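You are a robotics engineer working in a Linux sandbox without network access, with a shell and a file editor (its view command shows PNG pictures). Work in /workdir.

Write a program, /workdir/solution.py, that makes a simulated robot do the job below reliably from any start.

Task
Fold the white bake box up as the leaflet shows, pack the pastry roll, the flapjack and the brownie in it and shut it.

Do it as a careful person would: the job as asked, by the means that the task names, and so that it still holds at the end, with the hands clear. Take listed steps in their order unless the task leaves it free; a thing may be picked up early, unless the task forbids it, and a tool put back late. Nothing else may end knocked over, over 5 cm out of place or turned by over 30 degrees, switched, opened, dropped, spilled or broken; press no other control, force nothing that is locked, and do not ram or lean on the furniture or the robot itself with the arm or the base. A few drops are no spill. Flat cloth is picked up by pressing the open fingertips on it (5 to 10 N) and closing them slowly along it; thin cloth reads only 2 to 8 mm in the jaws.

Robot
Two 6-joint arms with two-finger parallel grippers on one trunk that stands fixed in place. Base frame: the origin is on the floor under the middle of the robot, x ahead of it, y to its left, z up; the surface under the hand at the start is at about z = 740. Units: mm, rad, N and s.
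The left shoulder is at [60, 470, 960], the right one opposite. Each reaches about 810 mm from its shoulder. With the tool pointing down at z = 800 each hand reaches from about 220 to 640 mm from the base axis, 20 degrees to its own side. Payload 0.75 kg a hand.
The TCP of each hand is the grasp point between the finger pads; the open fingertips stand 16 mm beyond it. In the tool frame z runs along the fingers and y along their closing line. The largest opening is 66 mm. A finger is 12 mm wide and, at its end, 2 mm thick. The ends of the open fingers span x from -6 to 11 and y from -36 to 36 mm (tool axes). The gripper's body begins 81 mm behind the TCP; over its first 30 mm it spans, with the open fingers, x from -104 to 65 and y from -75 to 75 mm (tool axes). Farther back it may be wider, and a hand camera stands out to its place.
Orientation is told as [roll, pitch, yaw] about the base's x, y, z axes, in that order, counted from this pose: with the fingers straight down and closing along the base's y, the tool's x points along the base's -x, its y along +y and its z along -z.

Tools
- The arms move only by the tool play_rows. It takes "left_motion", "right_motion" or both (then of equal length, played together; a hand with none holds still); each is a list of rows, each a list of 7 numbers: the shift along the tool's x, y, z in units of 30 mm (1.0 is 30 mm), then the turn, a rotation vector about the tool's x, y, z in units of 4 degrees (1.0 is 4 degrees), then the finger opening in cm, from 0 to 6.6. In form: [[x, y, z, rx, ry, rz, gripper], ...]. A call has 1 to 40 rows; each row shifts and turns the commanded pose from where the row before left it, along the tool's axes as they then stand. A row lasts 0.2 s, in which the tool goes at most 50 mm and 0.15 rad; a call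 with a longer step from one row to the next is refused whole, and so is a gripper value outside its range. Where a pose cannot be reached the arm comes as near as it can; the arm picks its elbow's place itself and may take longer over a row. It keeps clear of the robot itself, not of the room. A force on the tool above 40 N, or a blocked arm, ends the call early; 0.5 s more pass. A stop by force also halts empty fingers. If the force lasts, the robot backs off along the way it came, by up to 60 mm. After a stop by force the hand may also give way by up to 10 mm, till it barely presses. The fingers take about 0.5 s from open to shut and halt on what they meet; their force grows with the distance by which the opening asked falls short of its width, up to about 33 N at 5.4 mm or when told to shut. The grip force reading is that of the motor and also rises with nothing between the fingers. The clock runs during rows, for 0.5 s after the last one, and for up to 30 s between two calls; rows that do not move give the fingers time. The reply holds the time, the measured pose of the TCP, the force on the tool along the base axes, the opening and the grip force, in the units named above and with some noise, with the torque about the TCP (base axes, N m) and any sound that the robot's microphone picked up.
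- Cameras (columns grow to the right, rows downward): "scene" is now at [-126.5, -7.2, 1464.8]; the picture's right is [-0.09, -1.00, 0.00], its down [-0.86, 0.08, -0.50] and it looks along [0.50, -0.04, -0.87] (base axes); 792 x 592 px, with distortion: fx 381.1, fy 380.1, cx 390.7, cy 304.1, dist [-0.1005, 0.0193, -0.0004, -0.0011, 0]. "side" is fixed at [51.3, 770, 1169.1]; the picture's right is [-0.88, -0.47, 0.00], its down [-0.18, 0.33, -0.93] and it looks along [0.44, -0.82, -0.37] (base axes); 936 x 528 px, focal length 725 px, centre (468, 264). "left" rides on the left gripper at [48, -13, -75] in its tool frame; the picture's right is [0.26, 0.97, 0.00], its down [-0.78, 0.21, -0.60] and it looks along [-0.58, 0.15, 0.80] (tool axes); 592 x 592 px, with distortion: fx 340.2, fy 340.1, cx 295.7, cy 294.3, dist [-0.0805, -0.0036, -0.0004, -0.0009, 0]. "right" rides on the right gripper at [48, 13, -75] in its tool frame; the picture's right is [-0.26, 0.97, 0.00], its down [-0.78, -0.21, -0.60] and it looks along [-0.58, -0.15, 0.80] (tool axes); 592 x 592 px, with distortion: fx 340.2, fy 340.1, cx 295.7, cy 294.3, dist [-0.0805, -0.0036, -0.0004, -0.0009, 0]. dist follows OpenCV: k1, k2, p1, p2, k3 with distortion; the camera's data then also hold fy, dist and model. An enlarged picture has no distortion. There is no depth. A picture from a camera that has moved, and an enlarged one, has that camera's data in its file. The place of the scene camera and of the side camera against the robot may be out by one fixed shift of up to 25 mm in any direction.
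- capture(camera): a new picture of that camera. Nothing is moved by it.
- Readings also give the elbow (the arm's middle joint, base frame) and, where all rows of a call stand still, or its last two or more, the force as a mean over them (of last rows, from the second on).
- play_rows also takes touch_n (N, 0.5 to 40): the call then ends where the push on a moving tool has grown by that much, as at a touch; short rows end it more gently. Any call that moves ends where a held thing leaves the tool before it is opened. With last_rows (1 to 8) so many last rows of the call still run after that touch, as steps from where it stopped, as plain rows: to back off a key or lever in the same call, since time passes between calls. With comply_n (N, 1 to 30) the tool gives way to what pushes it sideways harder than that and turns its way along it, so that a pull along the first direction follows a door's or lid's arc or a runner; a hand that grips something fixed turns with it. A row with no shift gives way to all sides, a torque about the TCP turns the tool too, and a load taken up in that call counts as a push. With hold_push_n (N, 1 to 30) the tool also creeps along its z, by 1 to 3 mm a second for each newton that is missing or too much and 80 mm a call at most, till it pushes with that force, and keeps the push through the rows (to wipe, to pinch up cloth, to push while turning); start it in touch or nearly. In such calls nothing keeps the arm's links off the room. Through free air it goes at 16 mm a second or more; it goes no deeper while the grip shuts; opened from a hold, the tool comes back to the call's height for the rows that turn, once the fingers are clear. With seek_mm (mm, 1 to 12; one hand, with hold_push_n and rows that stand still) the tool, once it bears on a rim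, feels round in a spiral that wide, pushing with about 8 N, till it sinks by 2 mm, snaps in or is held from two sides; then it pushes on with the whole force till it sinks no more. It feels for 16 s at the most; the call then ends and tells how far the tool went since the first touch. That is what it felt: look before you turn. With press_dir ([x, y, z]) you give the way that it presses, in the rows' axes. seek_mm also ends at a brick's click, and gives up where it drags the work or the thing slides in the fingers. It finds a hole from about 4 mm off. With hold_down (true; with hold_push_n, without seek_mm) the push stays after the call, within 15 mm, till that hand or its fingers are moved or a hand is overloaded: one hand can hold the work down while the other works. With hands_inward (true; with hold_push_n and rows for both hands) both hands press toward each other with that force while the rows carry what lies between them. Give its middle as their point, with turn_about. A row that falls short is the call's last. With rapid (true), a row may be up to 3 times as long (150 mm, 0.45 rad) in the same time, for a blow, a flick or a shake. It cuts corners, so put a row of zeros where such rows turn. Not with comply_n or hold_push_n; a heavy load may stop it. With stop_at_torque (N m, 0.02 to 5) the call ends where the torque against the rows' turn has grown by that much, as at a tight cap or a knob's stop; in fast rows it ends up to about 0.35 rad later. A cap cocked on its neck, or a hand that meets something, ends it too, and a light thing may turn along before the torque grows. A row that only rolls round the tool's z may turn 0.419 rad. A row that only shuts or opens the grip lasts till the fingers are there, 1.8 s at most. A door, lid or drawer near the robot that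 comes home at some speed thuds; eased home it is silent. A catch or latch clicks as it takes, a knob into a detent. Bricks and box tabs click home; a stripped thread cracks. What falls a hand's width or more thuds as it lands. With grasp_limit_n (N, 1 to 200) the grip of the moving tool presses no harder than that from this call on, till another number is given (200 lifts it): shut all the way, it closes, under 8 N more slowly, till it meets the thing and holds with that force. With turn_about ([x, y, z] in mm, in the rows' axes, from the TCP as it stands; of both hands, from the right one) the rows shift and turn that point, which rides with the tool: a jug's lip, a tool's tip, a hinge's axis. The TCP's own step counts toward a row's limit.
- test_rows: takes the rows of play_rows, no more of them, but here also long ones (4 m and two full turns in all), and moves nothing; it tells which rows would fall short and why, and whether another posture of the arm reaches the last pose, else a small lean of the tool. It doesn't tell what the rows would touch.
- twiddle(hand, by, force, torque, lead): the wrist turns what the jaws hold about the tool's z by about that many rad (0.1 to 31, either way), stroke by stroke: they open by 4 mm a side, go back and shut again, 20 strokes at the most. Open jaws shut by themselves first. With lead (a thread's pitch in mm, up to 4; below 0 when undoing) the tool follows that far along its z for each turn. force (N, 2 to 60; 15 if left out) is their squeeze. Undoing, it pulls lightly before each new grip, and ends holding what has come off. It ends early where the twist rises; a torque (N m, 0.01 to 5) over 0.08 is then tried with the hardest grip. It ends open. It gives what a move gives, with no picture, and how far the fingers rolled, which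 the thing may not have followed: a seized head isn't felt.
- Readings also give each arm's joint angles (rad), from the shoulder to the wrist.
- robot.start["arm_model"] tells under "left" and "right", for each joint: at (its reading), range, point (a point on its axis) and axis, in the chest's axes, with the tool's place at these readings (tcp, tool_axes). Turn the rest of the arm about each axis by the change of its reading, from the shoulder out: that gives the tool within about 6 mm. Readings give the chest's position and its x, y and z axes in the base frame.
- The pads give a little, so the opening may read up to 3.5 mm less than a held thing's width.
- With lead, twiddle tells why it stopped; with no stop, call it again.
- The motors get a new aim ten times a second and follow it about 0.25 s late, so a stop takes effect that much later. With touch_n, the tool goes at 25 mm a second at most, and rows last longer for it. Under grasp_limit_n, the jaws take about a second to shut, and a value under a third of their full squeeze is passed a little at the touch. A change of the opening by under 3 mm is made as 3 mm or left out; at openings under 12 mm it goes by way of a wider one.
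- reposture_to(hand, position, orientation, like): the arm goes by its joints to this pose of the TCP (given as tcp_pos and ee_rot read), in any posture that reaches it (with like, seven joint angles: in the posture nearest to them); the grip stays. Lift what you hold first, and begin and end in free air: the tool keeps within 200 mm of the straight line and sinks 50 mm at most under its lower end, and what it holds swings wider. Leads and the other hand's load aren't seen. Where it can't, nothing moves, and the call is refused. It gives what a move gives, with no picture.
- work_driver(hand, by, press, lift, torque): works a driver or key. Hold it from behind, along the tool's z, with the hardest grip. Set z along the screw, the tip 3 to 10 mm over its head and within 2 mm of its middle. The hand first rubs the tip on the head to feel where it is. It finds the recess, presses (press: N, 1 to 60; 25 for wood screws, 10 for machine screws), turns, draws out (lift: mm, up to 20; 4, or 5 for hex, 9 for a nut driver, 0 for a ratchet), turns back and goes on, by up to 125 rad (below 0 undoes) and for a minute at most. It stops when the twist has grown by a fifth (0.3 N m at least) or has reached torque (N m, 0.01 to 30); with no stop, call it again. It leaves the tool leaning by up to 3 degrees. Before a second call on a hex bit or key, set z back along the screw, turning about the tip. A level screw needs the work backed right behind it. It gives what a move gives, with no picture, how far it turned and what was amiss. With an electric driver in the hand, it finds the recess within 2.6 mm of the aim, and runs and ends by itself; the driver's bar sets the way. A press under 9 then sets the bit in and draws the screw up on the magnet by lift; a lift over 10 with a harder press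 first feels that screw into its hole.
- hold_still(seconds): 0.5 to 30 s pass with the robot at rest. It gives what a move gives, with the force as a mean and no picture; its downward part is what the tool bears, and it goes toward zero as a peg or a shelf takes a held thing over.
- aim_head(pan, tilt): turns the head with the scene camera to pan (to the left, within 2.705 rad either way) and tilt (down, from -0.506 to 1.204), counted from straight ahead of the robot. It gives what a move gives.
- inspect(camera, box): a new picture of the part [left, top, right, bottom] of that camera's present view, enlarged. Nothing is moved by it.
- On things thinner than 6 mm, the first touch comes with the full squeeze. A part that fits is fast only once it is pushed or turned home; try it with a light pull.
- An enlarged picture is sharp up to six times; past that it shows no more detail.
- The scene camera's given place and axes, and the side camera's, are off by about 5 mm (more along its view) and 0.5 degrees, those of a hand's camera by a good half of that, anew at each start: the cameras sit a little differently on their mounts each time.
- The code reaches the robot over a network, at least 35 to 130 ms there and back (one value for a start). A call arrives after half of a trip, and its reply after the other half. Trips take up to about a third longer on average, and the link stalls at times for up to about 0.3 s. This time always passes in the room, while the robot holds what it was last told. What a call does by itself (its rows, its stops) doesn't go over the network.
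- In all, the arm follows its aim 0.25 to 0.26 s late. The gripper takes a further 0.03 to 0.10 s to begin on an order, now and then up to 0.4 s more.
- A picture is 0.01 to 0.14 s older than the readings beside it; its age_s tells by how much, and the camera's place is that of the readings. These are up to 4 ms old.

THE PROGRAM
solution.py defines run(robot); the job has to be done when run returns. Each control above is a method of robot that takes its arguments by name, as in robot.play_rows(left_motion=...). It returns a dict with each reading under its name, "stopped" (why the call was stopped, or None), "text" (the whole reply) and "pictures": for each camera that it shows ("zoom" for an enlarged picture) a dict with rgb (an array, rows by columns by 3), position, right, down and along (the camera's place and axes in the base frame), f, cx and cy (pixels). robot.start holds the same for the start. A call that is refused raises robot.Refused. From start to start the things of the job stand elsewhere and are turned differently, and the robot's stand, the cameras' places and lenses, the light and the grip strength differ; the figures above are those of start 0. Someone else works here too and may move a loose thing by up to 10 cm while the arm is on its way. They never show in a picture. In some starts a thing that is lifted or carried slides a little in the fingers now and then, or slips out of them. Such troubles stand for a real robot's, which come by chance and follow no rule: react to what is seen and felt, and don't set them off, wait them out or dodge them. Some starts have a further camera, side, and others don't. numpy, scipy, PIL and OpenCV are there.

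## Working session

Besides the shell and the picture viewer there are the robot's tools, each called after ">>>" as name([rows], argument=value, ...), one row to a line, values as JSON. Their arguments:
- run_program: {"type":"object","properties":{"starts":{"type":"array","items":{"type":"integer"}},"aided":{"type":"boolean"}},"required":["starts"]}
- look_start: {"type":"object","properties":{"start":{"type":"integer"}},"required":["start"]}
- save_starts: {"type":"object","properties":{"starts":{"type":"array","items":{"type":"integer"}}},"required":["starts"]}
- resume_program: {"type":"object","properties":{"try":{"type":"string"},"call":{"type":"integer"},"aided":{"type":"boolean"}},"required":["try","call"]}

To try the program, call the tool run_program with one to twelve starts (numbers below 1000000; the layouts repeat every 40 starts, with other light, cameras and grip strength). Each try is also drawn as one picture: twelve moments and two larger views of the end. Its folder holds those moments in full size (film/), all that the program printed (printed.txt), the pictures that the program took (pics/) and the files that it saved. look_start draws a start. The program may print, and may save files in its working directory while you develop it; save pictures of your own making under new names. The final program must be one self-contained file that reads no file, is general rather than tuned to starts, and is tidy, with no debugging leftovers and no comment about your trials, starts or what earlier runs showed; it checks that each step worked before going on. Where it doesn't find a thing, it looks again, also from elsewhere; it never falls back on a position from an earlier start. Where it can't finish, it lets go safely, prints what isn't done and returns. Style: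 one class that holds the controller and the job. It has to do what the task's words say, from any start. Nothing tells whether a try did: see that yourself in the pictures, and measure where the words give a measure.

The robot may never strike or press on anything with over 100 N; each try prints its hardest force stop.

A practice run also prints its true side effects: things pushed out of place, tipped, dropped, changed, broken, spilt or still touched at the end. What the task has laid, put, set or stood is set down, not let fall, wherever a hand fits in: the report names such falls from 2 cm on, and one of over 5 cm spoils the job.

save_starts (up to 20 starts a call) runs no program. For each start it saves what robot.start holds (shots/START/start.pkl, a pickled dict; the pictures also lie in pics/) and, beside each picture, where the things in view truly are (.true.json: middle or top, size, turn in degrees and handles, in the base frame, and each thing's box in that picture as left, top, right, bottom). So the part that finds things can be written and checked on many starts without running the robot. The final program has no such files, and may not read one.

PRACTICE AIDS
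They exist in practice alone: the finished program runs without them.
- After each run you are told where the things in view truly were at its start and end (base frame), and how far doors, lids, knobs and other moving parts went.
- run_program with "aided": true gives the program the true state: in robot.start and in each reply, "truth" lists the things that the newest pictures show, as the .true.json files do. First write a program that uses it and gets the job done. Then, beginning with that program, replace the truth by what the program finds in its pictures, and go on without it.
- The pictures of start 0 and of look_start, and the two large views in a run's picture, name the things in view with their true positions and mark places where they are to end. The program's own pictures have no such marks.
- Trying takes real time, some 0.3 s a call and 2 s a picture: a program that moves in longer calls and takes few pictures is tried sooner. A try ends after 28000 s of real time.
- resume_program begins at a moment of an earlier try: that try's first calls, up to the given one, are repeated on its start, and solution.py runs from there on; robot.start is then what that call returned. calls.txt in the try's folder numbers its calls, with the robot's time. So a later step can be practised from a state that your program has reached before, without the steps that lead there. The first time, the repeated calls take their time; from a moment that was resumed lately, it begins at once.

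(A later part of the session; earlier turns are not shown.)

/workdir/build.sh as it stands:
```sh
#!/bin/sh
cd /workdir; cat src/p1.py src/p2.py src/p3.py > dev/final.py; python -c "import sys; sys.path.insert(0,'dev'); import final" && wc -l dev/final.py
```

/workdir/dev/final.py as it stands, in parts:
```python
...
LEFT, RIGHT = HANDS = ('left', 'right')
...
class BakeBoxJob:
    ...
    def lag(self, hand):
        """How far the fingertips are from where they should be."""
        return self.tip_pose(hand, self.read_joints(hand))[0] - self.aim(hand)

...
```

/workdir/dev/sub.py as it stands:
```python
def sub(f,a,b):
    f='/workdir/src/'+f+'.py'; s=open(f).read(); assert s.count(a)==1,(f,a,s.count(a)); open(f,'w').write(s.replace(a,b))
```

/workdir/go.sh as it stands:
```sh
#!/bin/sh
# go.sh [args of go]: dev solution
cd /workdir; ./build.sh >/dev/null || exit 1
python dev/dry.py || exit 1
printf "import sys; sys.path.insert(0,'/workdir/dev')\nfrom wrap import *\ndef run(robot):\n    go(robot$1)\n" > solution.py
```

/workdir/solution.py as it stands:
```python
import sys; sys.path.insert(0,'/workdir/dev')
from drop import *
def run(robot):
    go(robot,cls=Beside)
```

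```bash
cd /workdir; sed -n 421,900p src/p3.py
```

```text
        self.place(FOR_PACKING)
        start = self.angle['back']
        flip = self.best_flip(lambda f: [pose(back, f) for back in (start, 40, 74)])
        self.pin((-30, 5, CARD), 32)
        self.look()
        tip, tool, _ = pose(start, flip)
        self.travel(RIGHT, (tip - 80 * tool[:, 2], tool, 30), 90)
        self.move(RIGHT, (tip - 60 * tool[:, 2],), (tip,), speed=70)
        self.squeeze(RIGHT, 0, 10)
        if self.opening(RIGHT) < 0.9:
            raise RuntimeError('the wing is not between the fingers')
        self.expect('back', 34, 15)
        self.move(RIGHT, *[pose(back, flip) for back in np.linspace(start, 74, 11)], speed=60)
        self.wait(8)
        self.move(RIGHT, *[pose(back, flip) for back in np.linspace(74, 38, 5)], speed=60)
        self.squeeze(RIGHT, 26)
        tip, tool, _ = pose(38, flip)
        self.move(RIGHT, (tip - 90 * tool[:, 2],))
        self.survey('back')

    # ------------------------------------------------------------ packing

    def holding(self, name, place, lean, tilt=0, height=0):
        """The left hand's pose at a bake that lies at this place: leant along it, and tilted across it."""
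        tool = rz(place[2]) @ rx(tilt) @ ry(-lean) @ DOWN
        centre = np.array([*place[:2], TABLE + 4 + height + BAKES[name][2] / 2])
        return centre + tool[:, 2] * (BAKES[name][2] / 2 - 9 - abs(tilt) / 5) / cos(lean), tool

    def lane(self, name, along=0):
        """The place in the box for a bake's middle, or for the spot that far along it."""
        return np.r_[self.world(BAKES[name][5] - along * EY)[:2], self.box[2] - 90]

    def in_box(self, place):
        return outside(placed([ZERO], place), self.box, 180, 145)[0] < 0

    def room(self, name, place, points):
        """How far points at a bake in this place stay clear of the other bakes and on its side of the box's walls."""
        over = points[:, 2] - TABLE
        gaps = [np.maximum(outside(points, self.box, 180, 145) * (-1 if self.in_box(place) else 1) - 3, over - 51)]
        for other in self.bakes.keys() - {name}:
            length, width, height = BAKES[other][:3]
            gaps.append(np.maximum(outside(points, self.bakes[other], length, width), over - height - 4))
        return np.min(gaps)

    def gap(self, name, place):
        """How far a bake at this place would lie from the others and from the walls."""
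        return self.room(name, place, placed(bake_shape(name) * (1, 1, 0), place))

    def finger_places(self, name, place, turn, lean=38, height=0):
        """Cost, spot along a bake and opening with which the fingers best come down clear of what is next to it."""
        length, width = BAKES[name][:2]
        options = []
        for along, spare in itertools.product((0, -10, 10, -20, 20, -29, 29), (22, 12)):
            spot, opening = place + along * rz(place[2] + turn)[:, 0], min(66, width + spare)
            tip, tool = self.holding(name, spot + turn * EZ, lean, 0, height)
            fingers = np.vstack([(FINGER + opening / 2 * EY) * (1, s, 1) for s in (1, -1)])
            cost = 4 * max(0, 2 - self.room(name, place, tip + fingers @ tool.T)) + abs(along) / 2 + 3 * (spare < 22)
            if abs(along) < length / 2 - 12:
                options.append((cost, spot, opening))
        return min(options, key=lambda option: option[0])

    def grasp(self, name, place):
        """Cost, turn, skew, lean and tilt of the best grasp of a bake at this place; askew or tilted only for reach."""
        lane, options = self.lane(name, 3), []
        leans = [lean for lean in (30, 38, 45) if self.solve(LEFT, *self.holding(name, lane, lean)) is not None]
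        for turn in range(0, 360, 90 if name == 'brownie' else 180):
            crowding, spot, _ = self.finger_places(name, place, turn)
            for skew, lean, tilt in itertools.product(range(-30, 31, 10), leans, range(-24, 25, 6)):
                tip, tool = self.holding(name, spot + (turn + skew) * EZ, lean, tilt)
                body, q = tip + HAND_CORNERS @ tool.T, self.solve(LEFT, tip, tool)
                if q is not None and q[1] < 1.14 and np.linalg.norm(body[-1] - SHOULDER[LEFT]) < 594:
                    over_deck = (body[:, 0] < 210) & (body[:, 2] < 875)
                    cost = lean / 4 + abs(tilt) + 1.5 * abs(skew) + 100 * over_deck.any() + 20 * (abs(q[5]) > 2.6)
                    cost += 6 * unit(tool[:2, 2]) @ unit((SHOULDER[LEFT] - tip)[:2]) + 15 * (body[:4, 1].min() < 0)
                    options.append((cost + crowding, turn, skew, lean, tilt))
        return min(options, default=(np.inf, 0, 0, 0, 0))

    def handier(self, name, place, held, lean, tilt):
        """The shift (x, y, yaw) by which to slide a bake, held at that spot, so that it is easiest to take anew."""
        away = unit((place - SHOULDER[LEFT]) * (1, 1, 0))
        shifts = [turn * EZ - pull * away for pull in (0, 20) for turn in (-35, -20, 0, 20, 35) if pull or turn]
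        if (held != place)[:2].any():
            shifts = [30 * rz(way)[:, 0] for way in range(0, 360, 45)]
        options = [(self.grasp(name, place)[0], ZERO)]
        for shift in shifts:
            tip, tool = self.holding(name, held + shift, lean, tilt)
            if self.solve(LEFT, tip - 4 * EZ, tool) is not None:
                cost = self.grasp(name, place + shift)[0] + max(0, 5 - self.gap(name, place + shift))
                options.append((cost + 2 + abs(shift[2]) / 20, shift))
        return min(options, key=lambda option: option[0])[1]

    def put(self, name):
        """Takes a bake, with a soft grip, and sets it down in its lane of the box.

        A square-edged bake would slip from a tilted hand, and a long one would droop if held by its end. Then it is
        only slid to where a level hand can take it by the middle.
        """
        self.park(RIGHT)
        known = self.bakes[name]
        cost, turn, skew, lean, tilt = self.grasp(name, known)
        if cost == np.inf:
            raise RuntimeError(f'the {name} is out of reach')
        in_box = self.in_box(known)
        crowded = in_box or self.gap(name, known) < 15
        tip, tool = self.holding(name, known + (turn + skew) * EZ, lean, tilt)
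        lookout = tip - 25 * unit(tool[:, 2] * (1, 1, 0)) + (60 if crowded else 42) * EZ
        self.travel(LEFT, (lookout, tool, min(66, BAKES[name][1] + 22)), 85)
        self.move(LEFT, (lookout,))
        self.settle(LEFT)
        mark, place, height = self.sight_bake(name, (0, 12, 24) if crowded and name in self.fallen else (0,))
        if mark < 1.3 and not in_box:
            self.find_bakes(name)
            if np.abs(self.bakes[name] - known)[:2].max() > 5:
                return
            self.travel(LEFT, (tip, tool, min(66, BAKES[name][1] + 22)), 85)
        if mark < 0.7 or (not height and (mark < 1.3 or in_box)):
            place, height = known, 0
        _, spot, opening = self.finger_places(name, place, turn, lean, height)
        held, shift = spot + (turn + skew) * EZ, ZERO
        if not in_box and (np.linalg.norm(spot - place) > 15 or (tilt and name != 'pastry roll')):
            shift = self.handier(name, place, held, lean, tilt)
        tip, _ = self.holding(name, held, lean, tilt, height)
        self.take(tip, opening, BAKES[name][1], tilt, crowded)
        if self.opening(LEFT) < 15:
            self.squeeze(LEFT, opening)
        elif shift.any():
            self.slide_to(*self.holding(name, held + shift, lean, tilt))
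        else:
            lane = self.lane(name, (spot - place) @ rz(place[2] + turn)[:, 0])
            self.set_down(name, *self.holding(name, lane, lean))

    def take(self, tip, opening, width, tilt, crowded):
        """Comes down astride a bake and grips it. Among others it goes by short steps and stops over what it meets."""
        over = int(self.aim(LEFT)[2] - tip[2]) if crowded else 30
        self.move(LEFT, (tip + over * EZ, None, opening), speed=40)
        for height in range(over - 5, 2, -5) if crowded else ():
            self.move(LEFT, (tip + height * EZ,), speed=40)
            if self.lag(LEFT)[2] > 3.5:
                self.move(LEFT, (self.aim(LEFT) + (self.lag(LEFT)[2] + 2) * EZ,), speed=40)
                break
        else:
            self.move(LEFT, (tip,), speed=40)
            if tilt:
                self.squeeze(LEFT, width + 7, 5)
                self.move(LEFT, (tip - abs(tilt) / 5 * EZ,))
        self.squeeze(LEFT, 0, 5)

    def slide_to(self, tip, tool):
        """Slides the held bake over the sheet to this pose, and lets go."""
        tip = np.r_[tip[:2], self.aim(LEFT)[2]]
        self.move(LEFT, (tip, tool), speed=25, spin=0.3)
        self.squeeze(LEFT, self.opening(LEFT) + 9)
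        self.move(LEFT, (tip + 15 * EZ, None, 60), (tip + 60 * EZ,), speed=50)

    def set_down(self, name, tip, tool):
        """Carries the held bake to this pose and lets go so narrowly that its neighbours stay clear of the walls."""
        self.carrying = name
        self.move(LEFT, (self.aim(LEFT) + 40 * EZ,), speed=50)
        self.rise(LEFT, 82)
        self.swing(LEFT, tip + 70 * EZ, tool)
        self.move(LEFT, (tip + 32 * EZ,), speed=50)
        self.settle(LEFT)
        if self.opening(LEFT) < 15:
            raise RuntimeError('it has slipped out of the fingers')
        self.move(LEFT, (tip,), speed=25)
        self.carrying, self.bakes[name] = None, self.lane(name)
        width = self.opening(LEFT)
        self.squeeze(LEFT, width + 6)
        self.move(LEFT, (tip + 5 * EZ,), (tip + 15 * EZ, None, width + 10), (tip + 75 * EZ,), speed=50)

    def spread(self):
        """Opens the fingers between the two long bakes, to make room for the brownie."""
        tip, tool, _ = self.pose((2, -16, 12), -90, 38, 90)
        self.travel(LEFT, (tip, tool, 0), 82)
        self.move(LEFT, (tip + 25 * EZ,), speed=60)
        self.settle(LEFT)
        self.move(LEFT, (tip,), speed=30)
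        self.move(LEFT, *[(None, None, opening) for opening in range(5, 54, 4)], grasp_limit_n=6)
        self.move(LEFT, (None, None, 44), (tip + 70 * EZ,), speed=60)

    def packed(self, name, neatly=True):
        """Whether a bake is seen to lie in the box, clear of the lid's wings and flap, and neatly in its lane."""
        self.find_bakes(name)
        x, y, _ = self.local(placed(ZERO, self.bakes[name]))
        lane, askew = BAKES[name][5][0], abs(wrap(self.bakes[name][2] - self.box[2] - 90, 180))
        inside = abs(x) < 72 and -36 < y < 24
        if not neatly or name == 'brownie':
            return inside and (not neatly or abs(x) < 20)
        return inside and x * np.sign(lane) > 30 and (askew < 10 or abs(x) > 48)

    def pack(self, name):
        """Packs a bake; from one that has fallen next to the box, the box is first drawn away."""
        def act():
            place = self.bakes[name]
            beside = outside(placed(bake_shape(name), place), FOR_PACKING, 180, 145).min() < 25
            beside &= name in self.fallen and not self.in_box(place)
            station, tolerance = (CLEAR_OF_BAKE, 12) if beside else (FOR_PACKING, 20)
            if self.misplaced(station) > tolerance:
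                return self.place(station)
            if name == 'brownie' and name not in self.fallen and not self.packed(name, False):
                self.spread()
            self.put(name)
            self.survey()

        self.insist(lambda: self.packed(name), act, 10)

    # ------------------------------------------------------------ shutting

    def press(self, pose, force):
        self.move(RIGHT, (*pose, -force * EZ), speed=35)
        if self.lag(RIGHT)[2] > 10:
            raise RuntimeError('the lid does not give way')

    def sweep_lid(self, flip):
        """The right hand swings back wall and lid over, while the left keeps the box from sliding.

        A lid that is creased already is pushed close to its hinge, or its wings would come down on the ears. The left
        hand leans a little aside, so as to stay on one side of its wrist's singular line.
        """
        def sweep(back, lid, along, lean, width=0, off=2.5):
            finger = self.spot('lid', (0, -125 - along, -off), {'back': back, 'lid': max(lid, self.angle['lid'])})
            return self.stand(finger - width * np.array([0, cos(lean), sin(lean)]), 90, lean, width, flip)

        back, lid, ahead = self.angle['back'], self.angle['lid'], rz(self.box[2]) @ EY
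        if lid < 25:
            lean = min(70, 150 - back - lid)
            path = [(back, 0, 122, lean), (70, 0, 114, min(lean, 62)), (90, 0, 110, min(lean, 58)), (90, 12, 106, 56),
                    (90, 25, 102, 54), (90, 36, 96, 50), (90, 48, 90, 45), (90, 48, 46, 32)]
        else:
            path = [(back, lid, 16, 48), (max(back, 70), lid + 4, 28, 40), (90, lid + 4, 43, 32), (90, 48, 43, 32)]
        stop, tool, _ = self.pose((0, 77, 40), -90, 48, min(90, 102 - self.box[2]))
        self.travel(LEFT, (stop + 25 * ahead, tool, 40), 90)
        self.move(LEFT, (stop + 12 * ahead,), (stop,), speed=50, grasp_limit_n=200)
        self.settle(LEFT)
        tip, tool, _ = sweep(*path[0], 0, 22)
        self.swing(RIGHT, tip - 60 * ahead + 40 * EZ, tool, 0)
        self.move(RIGHT, (tip,), grasp_limit_n=200)
        self.settle(RIGHT)
        self.doubt.update(dict.fromkeys(('back', 'lid', 'flap'), 25))
        for step in (*path, (90, 48, 43, 32, 65)):
            self.press(sweep(*step), 0)
        self.press(self.stand((0, -90, 40), 90, 42, 64, flip), 0)

    def tuck_flap(self, flip):
        """The right hand backs the rear wall while the left, astride the flap's hinge, takes the flap into the box."""
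        def backing(lid):
            roll = 90 - lid + np.degrees(np.arcsin((1.5 - 1.5 * cos(lid) + 14.5 * sin(lid)) / 62))
            return self.stand((0, -75.5, 38), 90, roll, 62, flip)

        def astride(lid, flap, along=26, off=1.5):
            point = self.spot('flap', (0, -263.2 - along, -off), {'back': 89, 'lid': lid, 'flap': flap})
            tool = rz(self.box[2]) @ rx(35 - lid) @ DOWN
            return self.world(point) - tool[:, 1] * 16.5, tool, 33

        flap, ahead = self.angle['flap'], rz(self.box[2]) @ EY
        self.press(backing(max(50, min(self.angle['lid'], 58))), 0)
        self.press(backing(58), 2)
        lid = np.clip(56.5 - 1.2 * self.lag(RIGHT)[2], 52, 63)
        tip, tool, grip = astride(lid, flap, 31, 16)
        self.move(LEFT, (self.aim(LEFT) + 30 * ahead,), (tip + 70 * ahead + 10 * EZ, tool, grip), (tip,))
        self.settle(LEFT)
        self.move(LEFT, *[astride(lid, *step) for step in np.linspace((flap, 31), (110, 26), 5)], speed=30)
        self.move(LEFT, *[astride(angle, 110) for angle in np.linspace(lid, 77, 4)[1:]], speed=30)
        for angle in (68, 78):
            self.press(backing(angle), 4)
        tip, tool, _ = astride(77, 110)
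        self.move(LEFT, (tip - 20 * tool[:, 2], None, 36), (tip - 50 * tool[:, 2],), speed=50)
        self.press(backing(86), 4)

    def leave_lid(self, flip):
        """Both hands back away before they rise, so that a lid which springs up again cannot hook on them."""
        tip, tool = self.tip_pose(LEFT, self.goal[LEFT])
        self.move(LEFT, (tip - 60 * tool[:, 2],), speed=60)
        x, y, z = self.local(self.aim(RIGHT))
        if abs(x) < 60:
            self.move(RIGHT, (self.world((x, y - 6, z + 10)), None, None, ZERO), speed=20)
            self.move(RIGHT, *[self.pose((0, behind, height), flip, lean, -90)
                               for behind, height, lean in ((-170, 95, 40), (-270, 110, 55)) if behind < y], speed=70)

    def shut_lid(self):
        flip = self.best_flip(lambda f: [self.stand((0, y, z), 90, lean, 0, f)
                                         for y, z, lean in ((-220, 90, 68), (-78, 162, 58), (-50, 50, 15))])
        try:
            self.sweep_lid(flip)
            self.tuck_flap(flip)
        finally:
            self.leave_lid(flip)
        self.measure_lid()

    def measure_lid(self):
        self.choose([dict(back=88, lid=lid, flap=88) for lid in (92, 86, 80, 74)]
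                    + [dict(back=back, lid=lid, flap=55) for back in range(34, 67, 8) for lid in range(0, 57, 8)])
        self.survey('lid', *['flap'] * int(self.angle['back'] < 75))

    def press_lid(self):
        """Presses the tucked lid down level with the rim."""
        def level(flip):
            return self.pose((0, 50, 56), 90 + flip, opening=50)

        flip = self.best_flip(lambda f: [level(f)])
        self.hover(lambda: level(flip), height=self.box_height() + 40)
        tip, tool, grip = level(flip)
        self.descend(RIGHT, (tip + 25 * EZ, tool, grip))
        self.settle(RIGHT)
        self.expect('lid', self.angle['lid'] + 5, 10)
        for height in (18, 12, 6):
            self.move(RIGHT, (tip + height * EZ,), speed=20)
            if self.lag(RIGHT)[2] > 4:
                raise RuntimeError('the lid does not give way')
        self.move(RIGHT, (tip, None, None, -1 * EZ), speed=20)
        self.wait(10)
        self.expect('lid', 92, 8)
        self.survey('lid')

    def shut(self):
        def raised():
            return 180 - self.angle['back'] - self.angle['lid']

        def act():
            if raised() > 17:
                self.place(FOR_PACKING, 25)
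                self.shut_lid()
            else:
                pressed.append(raised())
                self.press_lid()

        pressed = []
        self.insist(lambda: raised() < (2.5 if pressed else 0.5), act, 7, self.measure_lid)

    # ------------------------------------------------------------ the job

    def steps(self):
        return [
            ('find the flat box', self.find_blank),
            ('measure the right arm', lambda: self.calibrate(RIGHT)),
            ('draw the box near', self.draw_near),
            ('fold up the nearer side', lambda: self.crease(SIDES[int(cos(self.box[2]) < 0)], 77, 88)),
            ('turn the box square', lambda: self.place(FOR_WALLS)),
            ('measure both arms', lambda: self.calibrate(RIGHT, LEFT)),
            ('fold up the other side', self.fold_other_side),
            ('fold in the right ears', lambda: self.fold_ears('right', -1)),
            ('fold in the left ears', lambda: self.fold_ears('left', 1)),
            ('raise the front wall', self.raise_front),
            ('lock the front wall', self.fold_front),
            ('fold the right wing', lambda: self.crease('right wing', 88, 92, FOR_NEAR_WING)),
            ('fold the left wing', lambda: self.crease('left wing', 88, 94, FOR_FAR_WING)),
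            ('fold the flap', lambda: self.crease('flap', 50, 58, FOR_FLAP)),
            ('raise the back wall', lambda: self.insist(lambda: self.angle['back'] > 24, self.raise_back)),
            *[(f'pack the {name}', lambda name=name: self.pack(name)) for name in BAKES],
            ('shut the lid', self.shut),
        ]

    def work(self):
        steps = self.steps()
        try:
            while steps:
                steps[0][1]()
                print(f'done: {steps.pop(0)[0]}')
        except self.troubles as trouble:
            print(f'stopped, as {trouble}; not done: {", ".join(name for name, _ in steps)}')
            try:
                self.withdraw()
            except self.troubles as trouble:
                print(f'the hands could not be drawn back: {trouble}')


def run(robot):
    BakeBoxJob(robot).work()
```

```bash
cd /workdir; python - <<'E'
import sys; sys.path.insert(0,'dev')
from sub import sub
sub('p3',"lid = np.clip(56.5 - 1.2 * self.lag(RIGHT)[2], 52, 63)","lid = np.clip(55 - 1.2 * self.lag(RIGHT)[2], 51, 62)")
E
./go.sh "" && cp dev/final.py solution.py && mkdir -p src_098 && cp src/*.py src_098/ && cp dev/final.py dev/final_098.py
awk 'length>120' solution.py | wc -l; grep -n "open(\|import \|print(" solution.py; python -m pyflakes solution.py 2>/dev/null
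```

```text
dry (388, -37, 4) 642 calls
dry (444, -196, -156) 671 calls
0
7:import itertools
8:import re
10:import cv2
11:import numpy as np
12:from scipy.optimize import least_squares, minimize
13:from scipy.spatial.transform import Rotation
1119:                print(f'trying again, as {trouble}')
1468:            print(f'pressing no harder, as {trouble}')
1887:                print(f'done: {steps.pop(0)[0]}')
1889:            print(f'stopped, as {trouble}; not done: {", ".join(name for name, _ in steps)}')
1893:                print(f'the hands could not be drawn back: {trouble}')
```

>>> run_program(starts=[147,148,149,150,151,152,153,154,155,156,157,158])

```text
start 147: the program ran to its end; ended at 2278 s after 989 calls; force stops 0; side effects: none; picture: runs/098_start147/film.png
truly, at the start (base frame, mm): white bake box middle [490.0, -187.0, 741.0], turned 175.0 degrees; pastry roll middle [451.0, 93.0, 758.0], turned -76.0 degrees; white bake box inside top [490.0, -188.0, 743.0], turned 175.0 degrees; flapjack middle [377.0, 80.0, 755.0], turned -85.0 degrees; brownie middle [300.0, 67.0, 756.0], turned -72.0 degrees; baking sheet middle [377.0, 80.0, 744.0], turned -80.0 degrees; white bake box right side middle [373.0, -176.0, 741.0], turned to 0.0 degrees (shut 90.0, open 0.0); white bake box right back ear middle [364.0, -274.0, 741.0], turned to 0.0 degrees (shut 90.0, open 0.0); white bake box right front ear middle [383.0, -76.0, 741.0], turned to -0.0 degrees (shut 90.0, open 0.0); white bake box back wall middle [481.0, -286.0, 741.0], turned to -0.0 degrees (shut 90.0, open 0.0); white bake box front wall middle [499.0, -87.0, 741.0], turned to -0.0 degrees (shut 90.0, open 0.0); white bake box right lid wing middle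 [366.0, -373.0, 741.0], turned to 0.0 degrees (shut 90.0, open 0.0); white bake box inner wall middle [505.0, -30.0, 741.0], turned to -0.0 degrees (shut 90.0, open 0.0); white bake box wall top middle [502.0, -58.0, 741.0], turned to -0.0 degrees (shut 90.0, open 0.0); white bake box lid middle [472.0, -380.0, 741.0], turned to 0.0 degrees (shut 90.0, open 0.0); white bake box left side middle [607.0, -198.0, 741.0], turned to 0.0 degrees (shut 90.0, open 0.0)
truly, at the end (base frame, mm): white bake box middle [367.0, -134.0, 741.0], turned -162.0 degrees; pastry roll middle [313.0, -156.0, 757.0], turned -69.0 degrees; white bake box inside top [368.0, -136.0, 743.0], turned -162.0 degrees; flapjack middle [422.0, -124.0, 754.0], turned -72.0 degrees; brownie middle [372.0, -143.0, 755.0], turned -72.0 degrees; orange t-shirt middle [584.0, 454.0, 775.0], its own corners (two of the hem, then the upper outer ends) [[644.0, 478.0, 741.0], [593.0, 431.0, 741.0], [478.0, 465.0, 741.0], [560.0, 493.0, 741.0]], the middle of its top edge [568.0, 475.0, 817.0], 17% lying open; white bake box right back ear middle [329.0, -221.0, 767.0], turned to 89.4 degrees (shut 90.0, open 0.0); white bake box back wall middle [390.0, -206.0, 767.0], turned to 87.6 degrees (shut 90.0, open 0.0); white bake box right lid wing middle [286.0, -165.0, 772.0], turned to 92.7 degrees (shut 90.0, open 0.0); lens cloth middle [537.0, -876.0, 756.0], its own corners [[509.0, -802.0, 741.0], [517.0, -883.0, 741.0], [601.0, -992.0, 741.0], [479.0, -902.0, 741.0]], 24% lying open; white bake box right side middle [280.0, -163.0, 767.0], turned to 89.4 degrees (shut 90.0, open 0.0); white bake box left back ear middle [449.0, -182.0, 767.0], turned to 89.4 degrees (shut 90.0, open 0.0)
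truly, parts that move: white bake box right side turns from 90 (shut) to 0 (open) degrees: 0 at the start, 0 to 136.4 on the way, 89.4 at the end; white bake box right back ear turns from 90 (shut) to 0 (open) degrees: 0 at the start, -2.6 to 152.4 on the way, 89.4 at the end; white bake box right front ear turns from 90 (shut) to 0 (open) degrees: -0 at the start, -2.5 to 145.5 on the way, 89.6 at the end; white bake box back wall turns from 90 (shut) to 0 (open) degrees: -0 at the start, -0.8 to 90.5 on the way, 87.6 at the end; white bake box front wall turns from 90 (shut) to 0 (open) degrees: -0 at the start, -1.6 to 99.8 on the way, 89.4 at the end; white bake box right lid wing turns from 90 (shut) to 0 (open) degrees: 0 at the start, 0 to 157.7 on the way, 92.7 at the end; white bake box inner wall turns from 90 (shut) to 0 (open) degrees: -0 at the start, -0 to 107.8 on the way, 89.5 at the end; white bake box wall top turns from 90 (shut) to 0 (open) degrees: -0 at the start, -0.5 to 96.3 on the way, 89.7 at the end
done: find the flat box
done: measure the right arm
done: draw the box near
done: fold up the nearer side
done: turn the box square
done: measure both arms
done: fold up the other side
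done: fold in the right ears
done: fold in the left ears
done: raise the front wall
done: lock the front wall
done: fold the right wing
done: fold the left wing
done: fold the flap
done: raise the back wall
done: pack the pastry roll
done: pack the flapjack
done: pack the brownie
done: shut the lid

start 148: the program ran to its end; ended at 2097 s after 872 calls; force stops 0; side effects: none; picture: runs/098_start148/film.png
truly, at the start (base frame, mm): white bake box middle [402.0, -119.0, 741.0], turned -179.0 degrees; pastry roll middle [359.0, 366.0, 758.0], turned 64.0 degrees; white bake box inside top [402.0, -121.0, 743.0], turned -179.0 degrees; flapjack middle [424.0, 328.0, 755.0], turned 55.0 degrees; brownie middle [492.0, 290.0, 756.0], turned 68.0 degrees; baking sheet middle [424.0, 328.0, 744.0], turned 60.0 degrees; white bake box front wall middle [400.0, -19.0, 741.0], turned to -0.0 degrees (shut 90.0, open 0.0); white bake box wall top middle [400.0, 10.0, 741.0], turned to -0.0 degrees (shut 90.0, open 0.0); white bake box right front ear middle [283.0, -21.0, 741.0], turned to -0.0 degrees (shut 90.0, open 0.0); white bake box inner wall middle [399.0, 38.0, 741.0], turned to -0.0 degrees (shut 90.0, open 0.0); white bake box right side middle [284.0, -121.0, 741.0], turned to 0.0 degrees (shut 90.0, open 0.0); white bake box left front ear middle [517.0, -17.0, 741.0], turned to -0.0 degrees (shut 90.0, open 0.0); white bake box left side middle [519.0, -117.0, 741.0], turned to 0.0 degrees (shut 90.0, open 0.0); white bake box back wall middle [403.0, -219.0, 741.0], turned to -0.0 degrees (shut 90.0, open 0.0); white bake box right back ear middle [286.0, -220.0, 741.0], turned to 0.0 degrees (shut 90.0, open 0.0); white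 bake box left back ear middle [520.0, -217.0, 741.0], turned to 0.0 degrees (shut 90.0, open 0.0)
truly, at the end (base frame, mm): white bake box middle [363.0, -133.0, 741.0], turned -162.0 degrees; pastry roll middle [309.0, -155.0, 757.0], turned -68.0 degrees; white bake box inside top [363.0, -135.0, 743.0], turned -162.0 degrees; flapjack middle [420.0, -122.0, 754.0], turned -76.0 degrees; brownie middle [369.0, -144.0, 755.0], turned 18.0 degrees; baking sheet middle [424.0, 328.0, 744.0], turned 60.0 degrees; orange t-shirt middle [534.0, 604.0, 775.0], its own corners (two of the hem, then the upper outer ends) [[594.0, 628.0, 741.0], [543.0, 581.0, 741.0], [428.0, 615.0, 741.0], [510.0, 643.0, 741.0]], the middle of its top edge [518.0, 625.0, 817.0], 17% lying open; lens cloth middle [487.0, -726.0, 756.0], its own corners [[459.0, -652.0, 741.0], [467.0, -733.0, 741.0], [551.0, -842.0, 741.0], [429.0, -752.0, 741.0]], 24% lying open; white bake box right back ear middle [324.0, -220.0, 767.0], turned to 89.4 degrees (shut 90.0, open 0.0); white bake box back wall middle [386.0, -205.0, 767.0], turned to 87.5 degrees (shut 90.0, open 0.0); white bake box right lid wing middle [281.0, -163.0, 774.0], turned to 90.4 degrees (shut 90.0, open 0.0)
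truly, parts that move: white bake box front wall turns from 90 (shut) to 0 (open) degrees: -0 at the start, -1.9 to 93.9 on the way, 89.4 at the end; white bake box wall top turns from 90 (shut) to 0 (open) degrees: -0 at the start, -0.3 to 97.7 on the way, 88.7 at the end; white bake box right front ear turns from 90 (shut) to 0 (open) degrees: -0 at the start, -7.9 to 142.2 on the way, 89.6 at the end; white bake box inner wall turns from 90 (shut) to 0 (open) degrees: -0 at the start, -0 to 109.4 on the way, 90.5 at the end; white bake box right side turns from 90 (shut) to 0 (open) degrees: 0 at the start, 0 to 140.1 on the way, 89.2 at the end; white bake box left front ear turns from 90 (shut) to 0 (open) degrees: -0 at the start, -14.6 to 138.8 on the way, 89.6 at the end; white bake box left side turns from 90 (shut) to 0 (open) degrees: 0 at the start, 0 to 143.2 on the way, 89.2 at the end; white bake box back wall turns from 90 (shut) to 0 (open) degrees: -0 at the start, -0.7 to 90.5 on the way, 87.5 at the end
done: find the flat box
done: measure the right arm
done: draw the box near
done: fold up the nearer side
done: turn the box square
done: measure both arms
done: fold up the other side
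done: fold in the right ears
done: fold in the left ears
done: raise the front wall
done: lock the front wall
done: fold the right wing
done: fold the left wing
done: fold the flap
done: raise the back wall
done: pack the pastry roll
done: pack the flapjack
done: pack the brownie
done: shut the lid

start 149: the program ran to its end; ended at 2410 s after 1058 calls; force stops 2, the hardest at 40 N; side effects: none; picture: runs/098_start149/film.png
truly, at the start (base frame, mm): white bake box middle [396.0, -161.0, 741.0], turned 157.0 degrees; pastry roll middle [497.0, 112.0, 758.0], turned -112.0 degrees; white bake box inside top [395.0, -163.0, 743.0], turned 157.0 degrees; flapjack middle [430.0, 145.0, 755.0], turned -121.0 degrees; brownie middle [360.0, 179.0, 756.0], turned -108.0 degrees; white bake box back wall middle [357.0, -254.0, 741.0], turned to -0.0 degrees (shut 90.0, open 0.0); white bake box right side middle [287.0, -116.0, 741.0], turned to 0.0 degrees (shut 90.0, open 0.0); white bake box front wall middle [434.0, -69.0, 741.0], turned to -0.0 degrees (shut 90.0, open 0.0); white bake box left side middle [504.0, -206.0, 741.0], turned to 0.0 degrees (shut 90.0, open 0.0); white bake box right back ear middle [250.0, -208.0, 741.0], turned to 0.0 degrees (shut 90.0, open 0.0); white bake box wall top middle [445.0, -43.0, 741.0], turned to -0.0 degrees (shut 90.0, open 0.0); white bake box left back ear middle [466.0, -298.0, 741.0], turned to 0.0 degrees (shut 90.0, open 0.0); white bake box right front ear middle [326.0, -24.0, 741.0], turned to -0.0 degrees (shut 90.0, open 0.0); white bake box left front ear middle [542.0, -114.0, 741.0], turned to -0.0 degrees (shut 90.0, open 0.0); white bake box inner wall middle [456.0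, -16.0, 741.0], turned to -0.0 degrees (shut 90.0, open 0.0); white bake box lid middle [321.0, -341.0, 741.0], turned to 0.0 degrees (shut 90.0, open 0.0)
truly, at the end (base frame, mm): white bake box middle [360.0, -138.0, 741.0], turned -163.0 degrees; pastry roll middle [306.0, -157.0, 757.0], turned -71.0 degrees; white bake box inside top [361.0, -140.0, 743.0], turned -163.0 degrees; flapjack middle [416.0, -129.0, 754.0], turned -75.0 degrees; brownie middle [366.0, -151.0, 755.0], turned -163.0 degrees; orange t-shirt middle [534.0, 454.0, 775.0], its own corners (two of the hem, then the upper outer ends) [[594.0, 478.0, 741.0], [543.0, 431.0, 741.0], [428.0, 465.0, 741.0], [510.0, 493.0, 741.0]], the middle of its top edge [518.0, 475.0, 817.0], 17% lying open; white bake box right back ear middle [320.0, -225.0, 767.0], turned to 89.4 degrees (shut 90.0, open 0.0); white bake box back wall middle [382.0, -210.0, 767.0], turned to 87.5 degrees (shut 90.0, open 0.0); lens cloth middle [487.0, -876.0, 756.0], its own corners [[459.0, -802.0, 741.0], [467.0, -883.0, 741.0], [551.0, -992.0, 741.0], [429.0, -902.0, 741.0]], 24% lying open; baking sheet middle [430.0, 145.0, 744.0], turned -116.0 degrees; white bake box right lid wing middle [279.0, -167.0, 773.0], turned to 91.8 degrees (shut 90.0, open 0.0); white bake box right side middle [272.0, -165.0, 767.0], turned to 89.3 degrees (shut 90.0, open 0.0); white bake box left back ear middle [441.0, -187.0, 767.0], turned to 89.4 degrees (shut 90.0, open 0.0)
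truly, parts that move: white bake box back wall turns from 90 (shut) to 0 (open) degrees: -0 at the start, -1 to 90.5 on the way, 87.5 at the end; white bake box right side turns from 90 (shut) to 0 (open) degrees: 0 at the start, 0 to 139.7 on the way, 89.3 at the end; white bake box front wall turns from 90 (shut) to 0 (open) degrees: -0 at the start, -2.2 to 96.5 on the way, 89.4 at the end; white bake box left side turns from 90 (shut) to 0 (open) degrees: 0 at the start, 0 to 141.7 on the way, 89.3 at the end; white bake box right back ear turns from 90 (shut) to 0 (open) degrees: 0 at the start, -7.3 to 151.9 on the way, 89.4 at the end; white bake box wall top turns from 90 (shut) to 0 (open) degrees: -0 at the start, -0.5 to 97.4 on the way, 89.7 at the end; white bake box left back ear turns from 90 (shut) to 0 (open) degrees: 0 at the start, -11.7 to 153.2 on the way, 89.4 at the end; white bake box right front ear turns from 90 (shut) to 0 (open) degrees: -0 at the start, -7.1 to 140.9 on the way, 89.6 at the end
done: find the flat box
done: measure the right arm
done: draw the box near
done: fold up the nearer side
done: turn the box square
done: measure both arms
done: fold up the other side
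done: fold in the right ears
done: fold in the left ears
done: raise the front wall
pressing no harder, as stopped in row 1 (right hand): the force on the tool passed its limit at 40 N (the readings are from after the stop); the commanded pose is now the measured one
done: lock the front wall
done: fold the right wing
trying again, as stopped in row 2 (right hand): the force on the tool passed its limit at 40 N (the readings are from after the stop); the commanded pose is now the measured one
done: fold the left wing
done: fold the flap
done: raise the back wall
done: pack the pastry roll
done: pack the flapjack
done: pack the brownie
done: shut the lid

start 150: the program ran to its end; ended at 2284 s after 1011 calls; force stops 0; side effects: none; picture: runs/098_start150/film.png
truly, at the start (base frame, mm): white bake box middle [401.0, -303.0, 741.0], turned 172.0 degrees; pastry roll middle [330.0, 134.0, 758.0], turned 66.0 degrees; white bake box inside top [401.0, -304.0, 743.0], turned 172.0 degrees; flapjack middle [396.0, 99.0, 755.0], turned 57.0 degrees; brownie middle [465.0, 62.0, 756.0], turned 70.0 degrees; white bake box front wall middle [415.0, -204.0, 741.0], turned to -0.0 degrees (shut 90.0, open 0.0); white bake box wall top middle [420.0, -175.0, 741.0], turned to -0.0 degrees (shut 90.0, open 0.0); white bake box inner wall middle [424.0, -147.0, 741.0], turned to -0.0 degrees (shut 90.0, open 0.0); white bake box right front ear middle [300.0, -186.0, 741.0], turned to -0.0 degrees (shut 90.0, open 0.0); baking sheet middle [396.0, 99.0, 744.0], turned 62.0 degrees; white bake box right side middle [285.0, -285.0, 741.0], turned to 0.0 degrees (shut 90.0, open 0.0); white bake box left front ear middle [531.0, -221.0, 741.0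], turned to -0.0 degrees (shut 90.0, open 0.0); white bake box left side middle [517.0, -320.0, 741.0], turned to 0.0 degrees (shut 90.0, open 0.0); white bake box back wall middle [386.0, -401.0, 741.0], turned to -0.0 degrees (shut 90.0, open 0.0); white bake box right back ear middle [270.0, -384.0, 741.0], turned to 0.0 degrees (shut 90.0, open 0.0); box leaflet middle [658.0, -346.0, 873.0], turned -92.0 degrees
truly, at the end (base frame, mm): white bake box middle [370.0, -139.0, 741.0], turned -163.0 degrees; pastry roll middle [315.0, -159.0, 757.0], turned 111.0 degrees; white bake box inside top [371.0, -141.0, 743.0], turned -163.0 degrees; flapjack middle [424.0, -127.0, 754.0], turned 105.0 degrees; brownie middle [374.0, -150.0, 755.0], turned 17.0 degrees; orange t-shirt middle [534.0, 404.0, 775.0], its own corners (two of the hem, then the upper outer ends) [[594.0, 428.0, 741.0], [543.0, 381.0, 741.0], [428.0, 415.0, 741.0], [510.0, 443.0, 741.0]], the middle of its top edge [518.0, 425.0, 817.0], 17% lying open; white bake box right back ear middle [331.0, -226.0, 767.0], turned to 89.4 degrees (shut 90.0, open 0.0); white bake box back wall middle [393.0, -211.0, 767.0], turned to 87.5 degrees (shut 90.0, open 0.0); box leaflet middle [668.0, -347.0, 873.0], turned -94.0 degrees; white bake box right lid wing middle [288.0, -169.0, 773.0], turned to 88.5 degrees (shut 90.0, open 0.0); white bake box right side middle [283.0, -166.0, 767.0], turned to 89.3 degrees (shut 90.0, open 0.0); white bake box left back ear middle [452.0, -188.0, 767.0], turned to 89.4 degrees (shut 90.0, open 0.0)
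truly, parts that move: white bake box front wall turns from 90 (shut) to 0 (open) degrees: -0 at the start, -1.3 to 96 on the way, 89.4 at the end; white bake box wall top turns from 90 (shut) to 0 (open) degrees: -0 at the start, -0.4 to 97.6 on the way, 88.7 at the end; white bake box inner wall turns from 90 (shut) to 0 (open) degrees: -0 at the start, -1.2 to 109.7 on the way, 90.5 at the end; white bake box right front ear turns from 90 (shut) to 0 (open) degrees: -0 at the start, -3.6 to 140.6 on the way, 89.6 at the end; white bake box right side turns from 90 (shut) to 0 (open) degrees: 0 at the start, 0 to 136.8 on the way, 89.3 at the end; white bake box left front ear turns from 90 (shut) to 0 (open) degrees: -0 at the start, -2 to 138 on the way, 89.6 at the end; white bake box left side turns from 90 (shut) to 0 (open) degrees: 0 at the start, 0 to 135.4 on the way, 89.3 at the end; white bake box back wall turns from 90 (shut) to 0 (open) degrees: -0 at the start, -0.7 to 90.5 on the way, 87.5 at the end
done: find the flat box
done: measure the right arm
done: draw the box near
done: fold up the nearer side
done: turn the box square
done: measure both arms
done: fold up the other side
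done: fold in the right ears
done: fold in the left ears
done: raise the front wall
done: lock the front wall
done: fold the right wing
done: fold the left wing
done: fold the flap
done: raise the back wall
done: pack the pastry roll
done: pack the flapjack
done: pack the brownie
done: shut the lid

start 151: the program ran to its end; ended at 2098 s after 900 calls; force stops 0; side effects: none; picture: runs/098_start151/film.png
truly, at the start (base frame, mm): white bake box middle [430.0, -189.0, 741.0], turned -172.0 degrees; pastry roll middle [344.0, 283.0, 758.0], turned -15.0 degrees; white bake box inside top [430.0, -191.0, 743.0], turned -172.0 degrees; flapjack middle [320.0, 212.0, 755.0], turned -24.0 degrees; brownie middle [294.0, 139.0, 756.0], turned -11.0 degrees; white bake box right front ear middle [301.0, -105.0, 741.0], turned to -0.0 degrees (shut 90.0, open 0.0); white bake box front wall middle [417.0, -90.0, 741.0], turned to -0.0 degrees (shut 90.0, open 0.0); baking sheet middle [320.0, 212.0, 744.0], turned -19.0 degrees; white bake box right side middle [314.0, -204.0, 741.0], turned to 0.0 degrees (shut 90.0, open 0.0); white bake box wall top middle [413.0, -61.0, 741.0], turned to -0.0 degrees (shut 90.0, open 0.0); white bake box inner wall middle [409.0, -33.0, 741.0], turned to -0.0 degrees (shut 90.0, open 0.0); white bake box right back ear middle [327.0, -303.0, 741.0], turned to 0.0 degrees (shut 90.0, open 0.0); white bake box left front ear middle [533.0, -74.0, 741.0], turned to -0.0 degrees (shut 90.0, open 0.0); white bake box back wall middle [443.0, -288.0, 741.0], turned to -0.0 degrees (shut 90.0, open 0.0); white bake box left side middle [546.0, -173.0, 741.0], turned to 0.0 degrees (shut 90.0, open 0.0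); white bake box left back ear middle [559.0, -272.0, 741.0], turned to 0.0 degrees (shut 90.0, open 0.0)
truly, at the end (base frame, mm): white bake box middle [359.0, -139.0, 741.0], turned -163.0 degrees; pastry roll middle [303.0, -162.0, 757.0], turned -66.0 degrees; white bake box inside top [360.0, -141.0, 743.0], turned -163.0 degrees; flapjack middle [415.0, -130.0, 754.0], turned -79.0 degrees; brownie middle [362.0, -151.0, 755.0], turned 17.0 degrees; orange t-shirt middle [534.0, 504.0, 775.0], its own corners (two of the hem, then the upper outer ends) [[594.0, 528.0, 741.0], [543.0, 481.0, 741.0], [428.0, 515.0, 741.0], [510.0, 543.0, 741.0]], the middle of its top edge [518.0, 525.0, 817.0], 17% lying open; baking sheet middle [320.0, 212.0, 744.0], turned -19.0 degrees; lens cloth middle [487.0, -826.0, 756.0], its own corners [[459.0, -752.0, 741.0], [467.0, -833.0, 741.0], [551.0, -942.0, 741.0], [429.0, -852.0, 741.0]], 24% lying open; white bake box right back ear middle [319.0, -226.0, 767.0], turned to 89.5 degrees (shut 90.0, open 0.0); white bake box back wall middle [381.0, -211.0, 767.0], turned to 87.5 degrees (shut 90.0, open 0.0); white bake box right lid wing middle [277.0, -169.0, 773.0], turned to 88.3 degrees (shut 90.0, open 0.0); white bake box right side middle [271.0, -166.0, 767.0], turned to 89.3 degrees (shut 90.0, open 0.0); white bake box left back ear middle [440.0, -189.0, 767.0], turned to 89.5 degrees (shut 90.0, open 0.0)
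truly, parts that move: white bake box right front ear turns from 90 (shut) to 0 (open) degrees: -0 at the start, -9.6 to 143.4 on the way, 89.6 at the end; white bake box front wall turns from 90 (shut) to 0 (open) degrees: -0 at the start, -2.1 to 98.9 on the way, 89.5 at the end; white bake box right side turns from 90 (shut) to 0 (open) degrees: 0 at the start, 0 to 140.9 on the way, 89.3 at the end; white bake box wall top turns from 90 (shut) to 0 (open) degrees: -0 at the start, -0.3 to 87.5 on the way, 84.7 at the end; white bake box inner wall turns from 90 (shut) to 0 (open) degrees: -0 at the start, -0 to 121.5 on the way, 94.4 at the end; white bake box right back ear turns from 90 (shut) to 0 (open) degrees: 0 at the start, -9.9 to 152 on the way, 89.5 at the end; white bake box left front ear turns from 90 (shut) to 0 (open) degrees: -0 at the start, -4.3 to 137.3 on the way, 89.6 at the end; white bake box back wall turns from 90 (shut) to 0 (open) degrees: -0 at the start, -1 to 90.5 on the way, 87.5 at the end
done: find the flat box
done: measure the right arm
done: draw the box near
done: fold up the nearer side
done: turn the box square
done: measure both arms
done: fold up the other side
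done: fold in the right ears
done: fold in the left ears
done: raise the front wall
done: lock the front wall
done: fold the right wing
done: fold the left wing
done: fold the flap
done: raise the back wall
done: pack the pastry roll
done: pack the flapjack
done: pack the brownie
done: shut the lid

start 152: the program ran to its end; ended at 2137 s after 915 calls; force stops 0; side effects: none; picture: runs/098_start152/film.png
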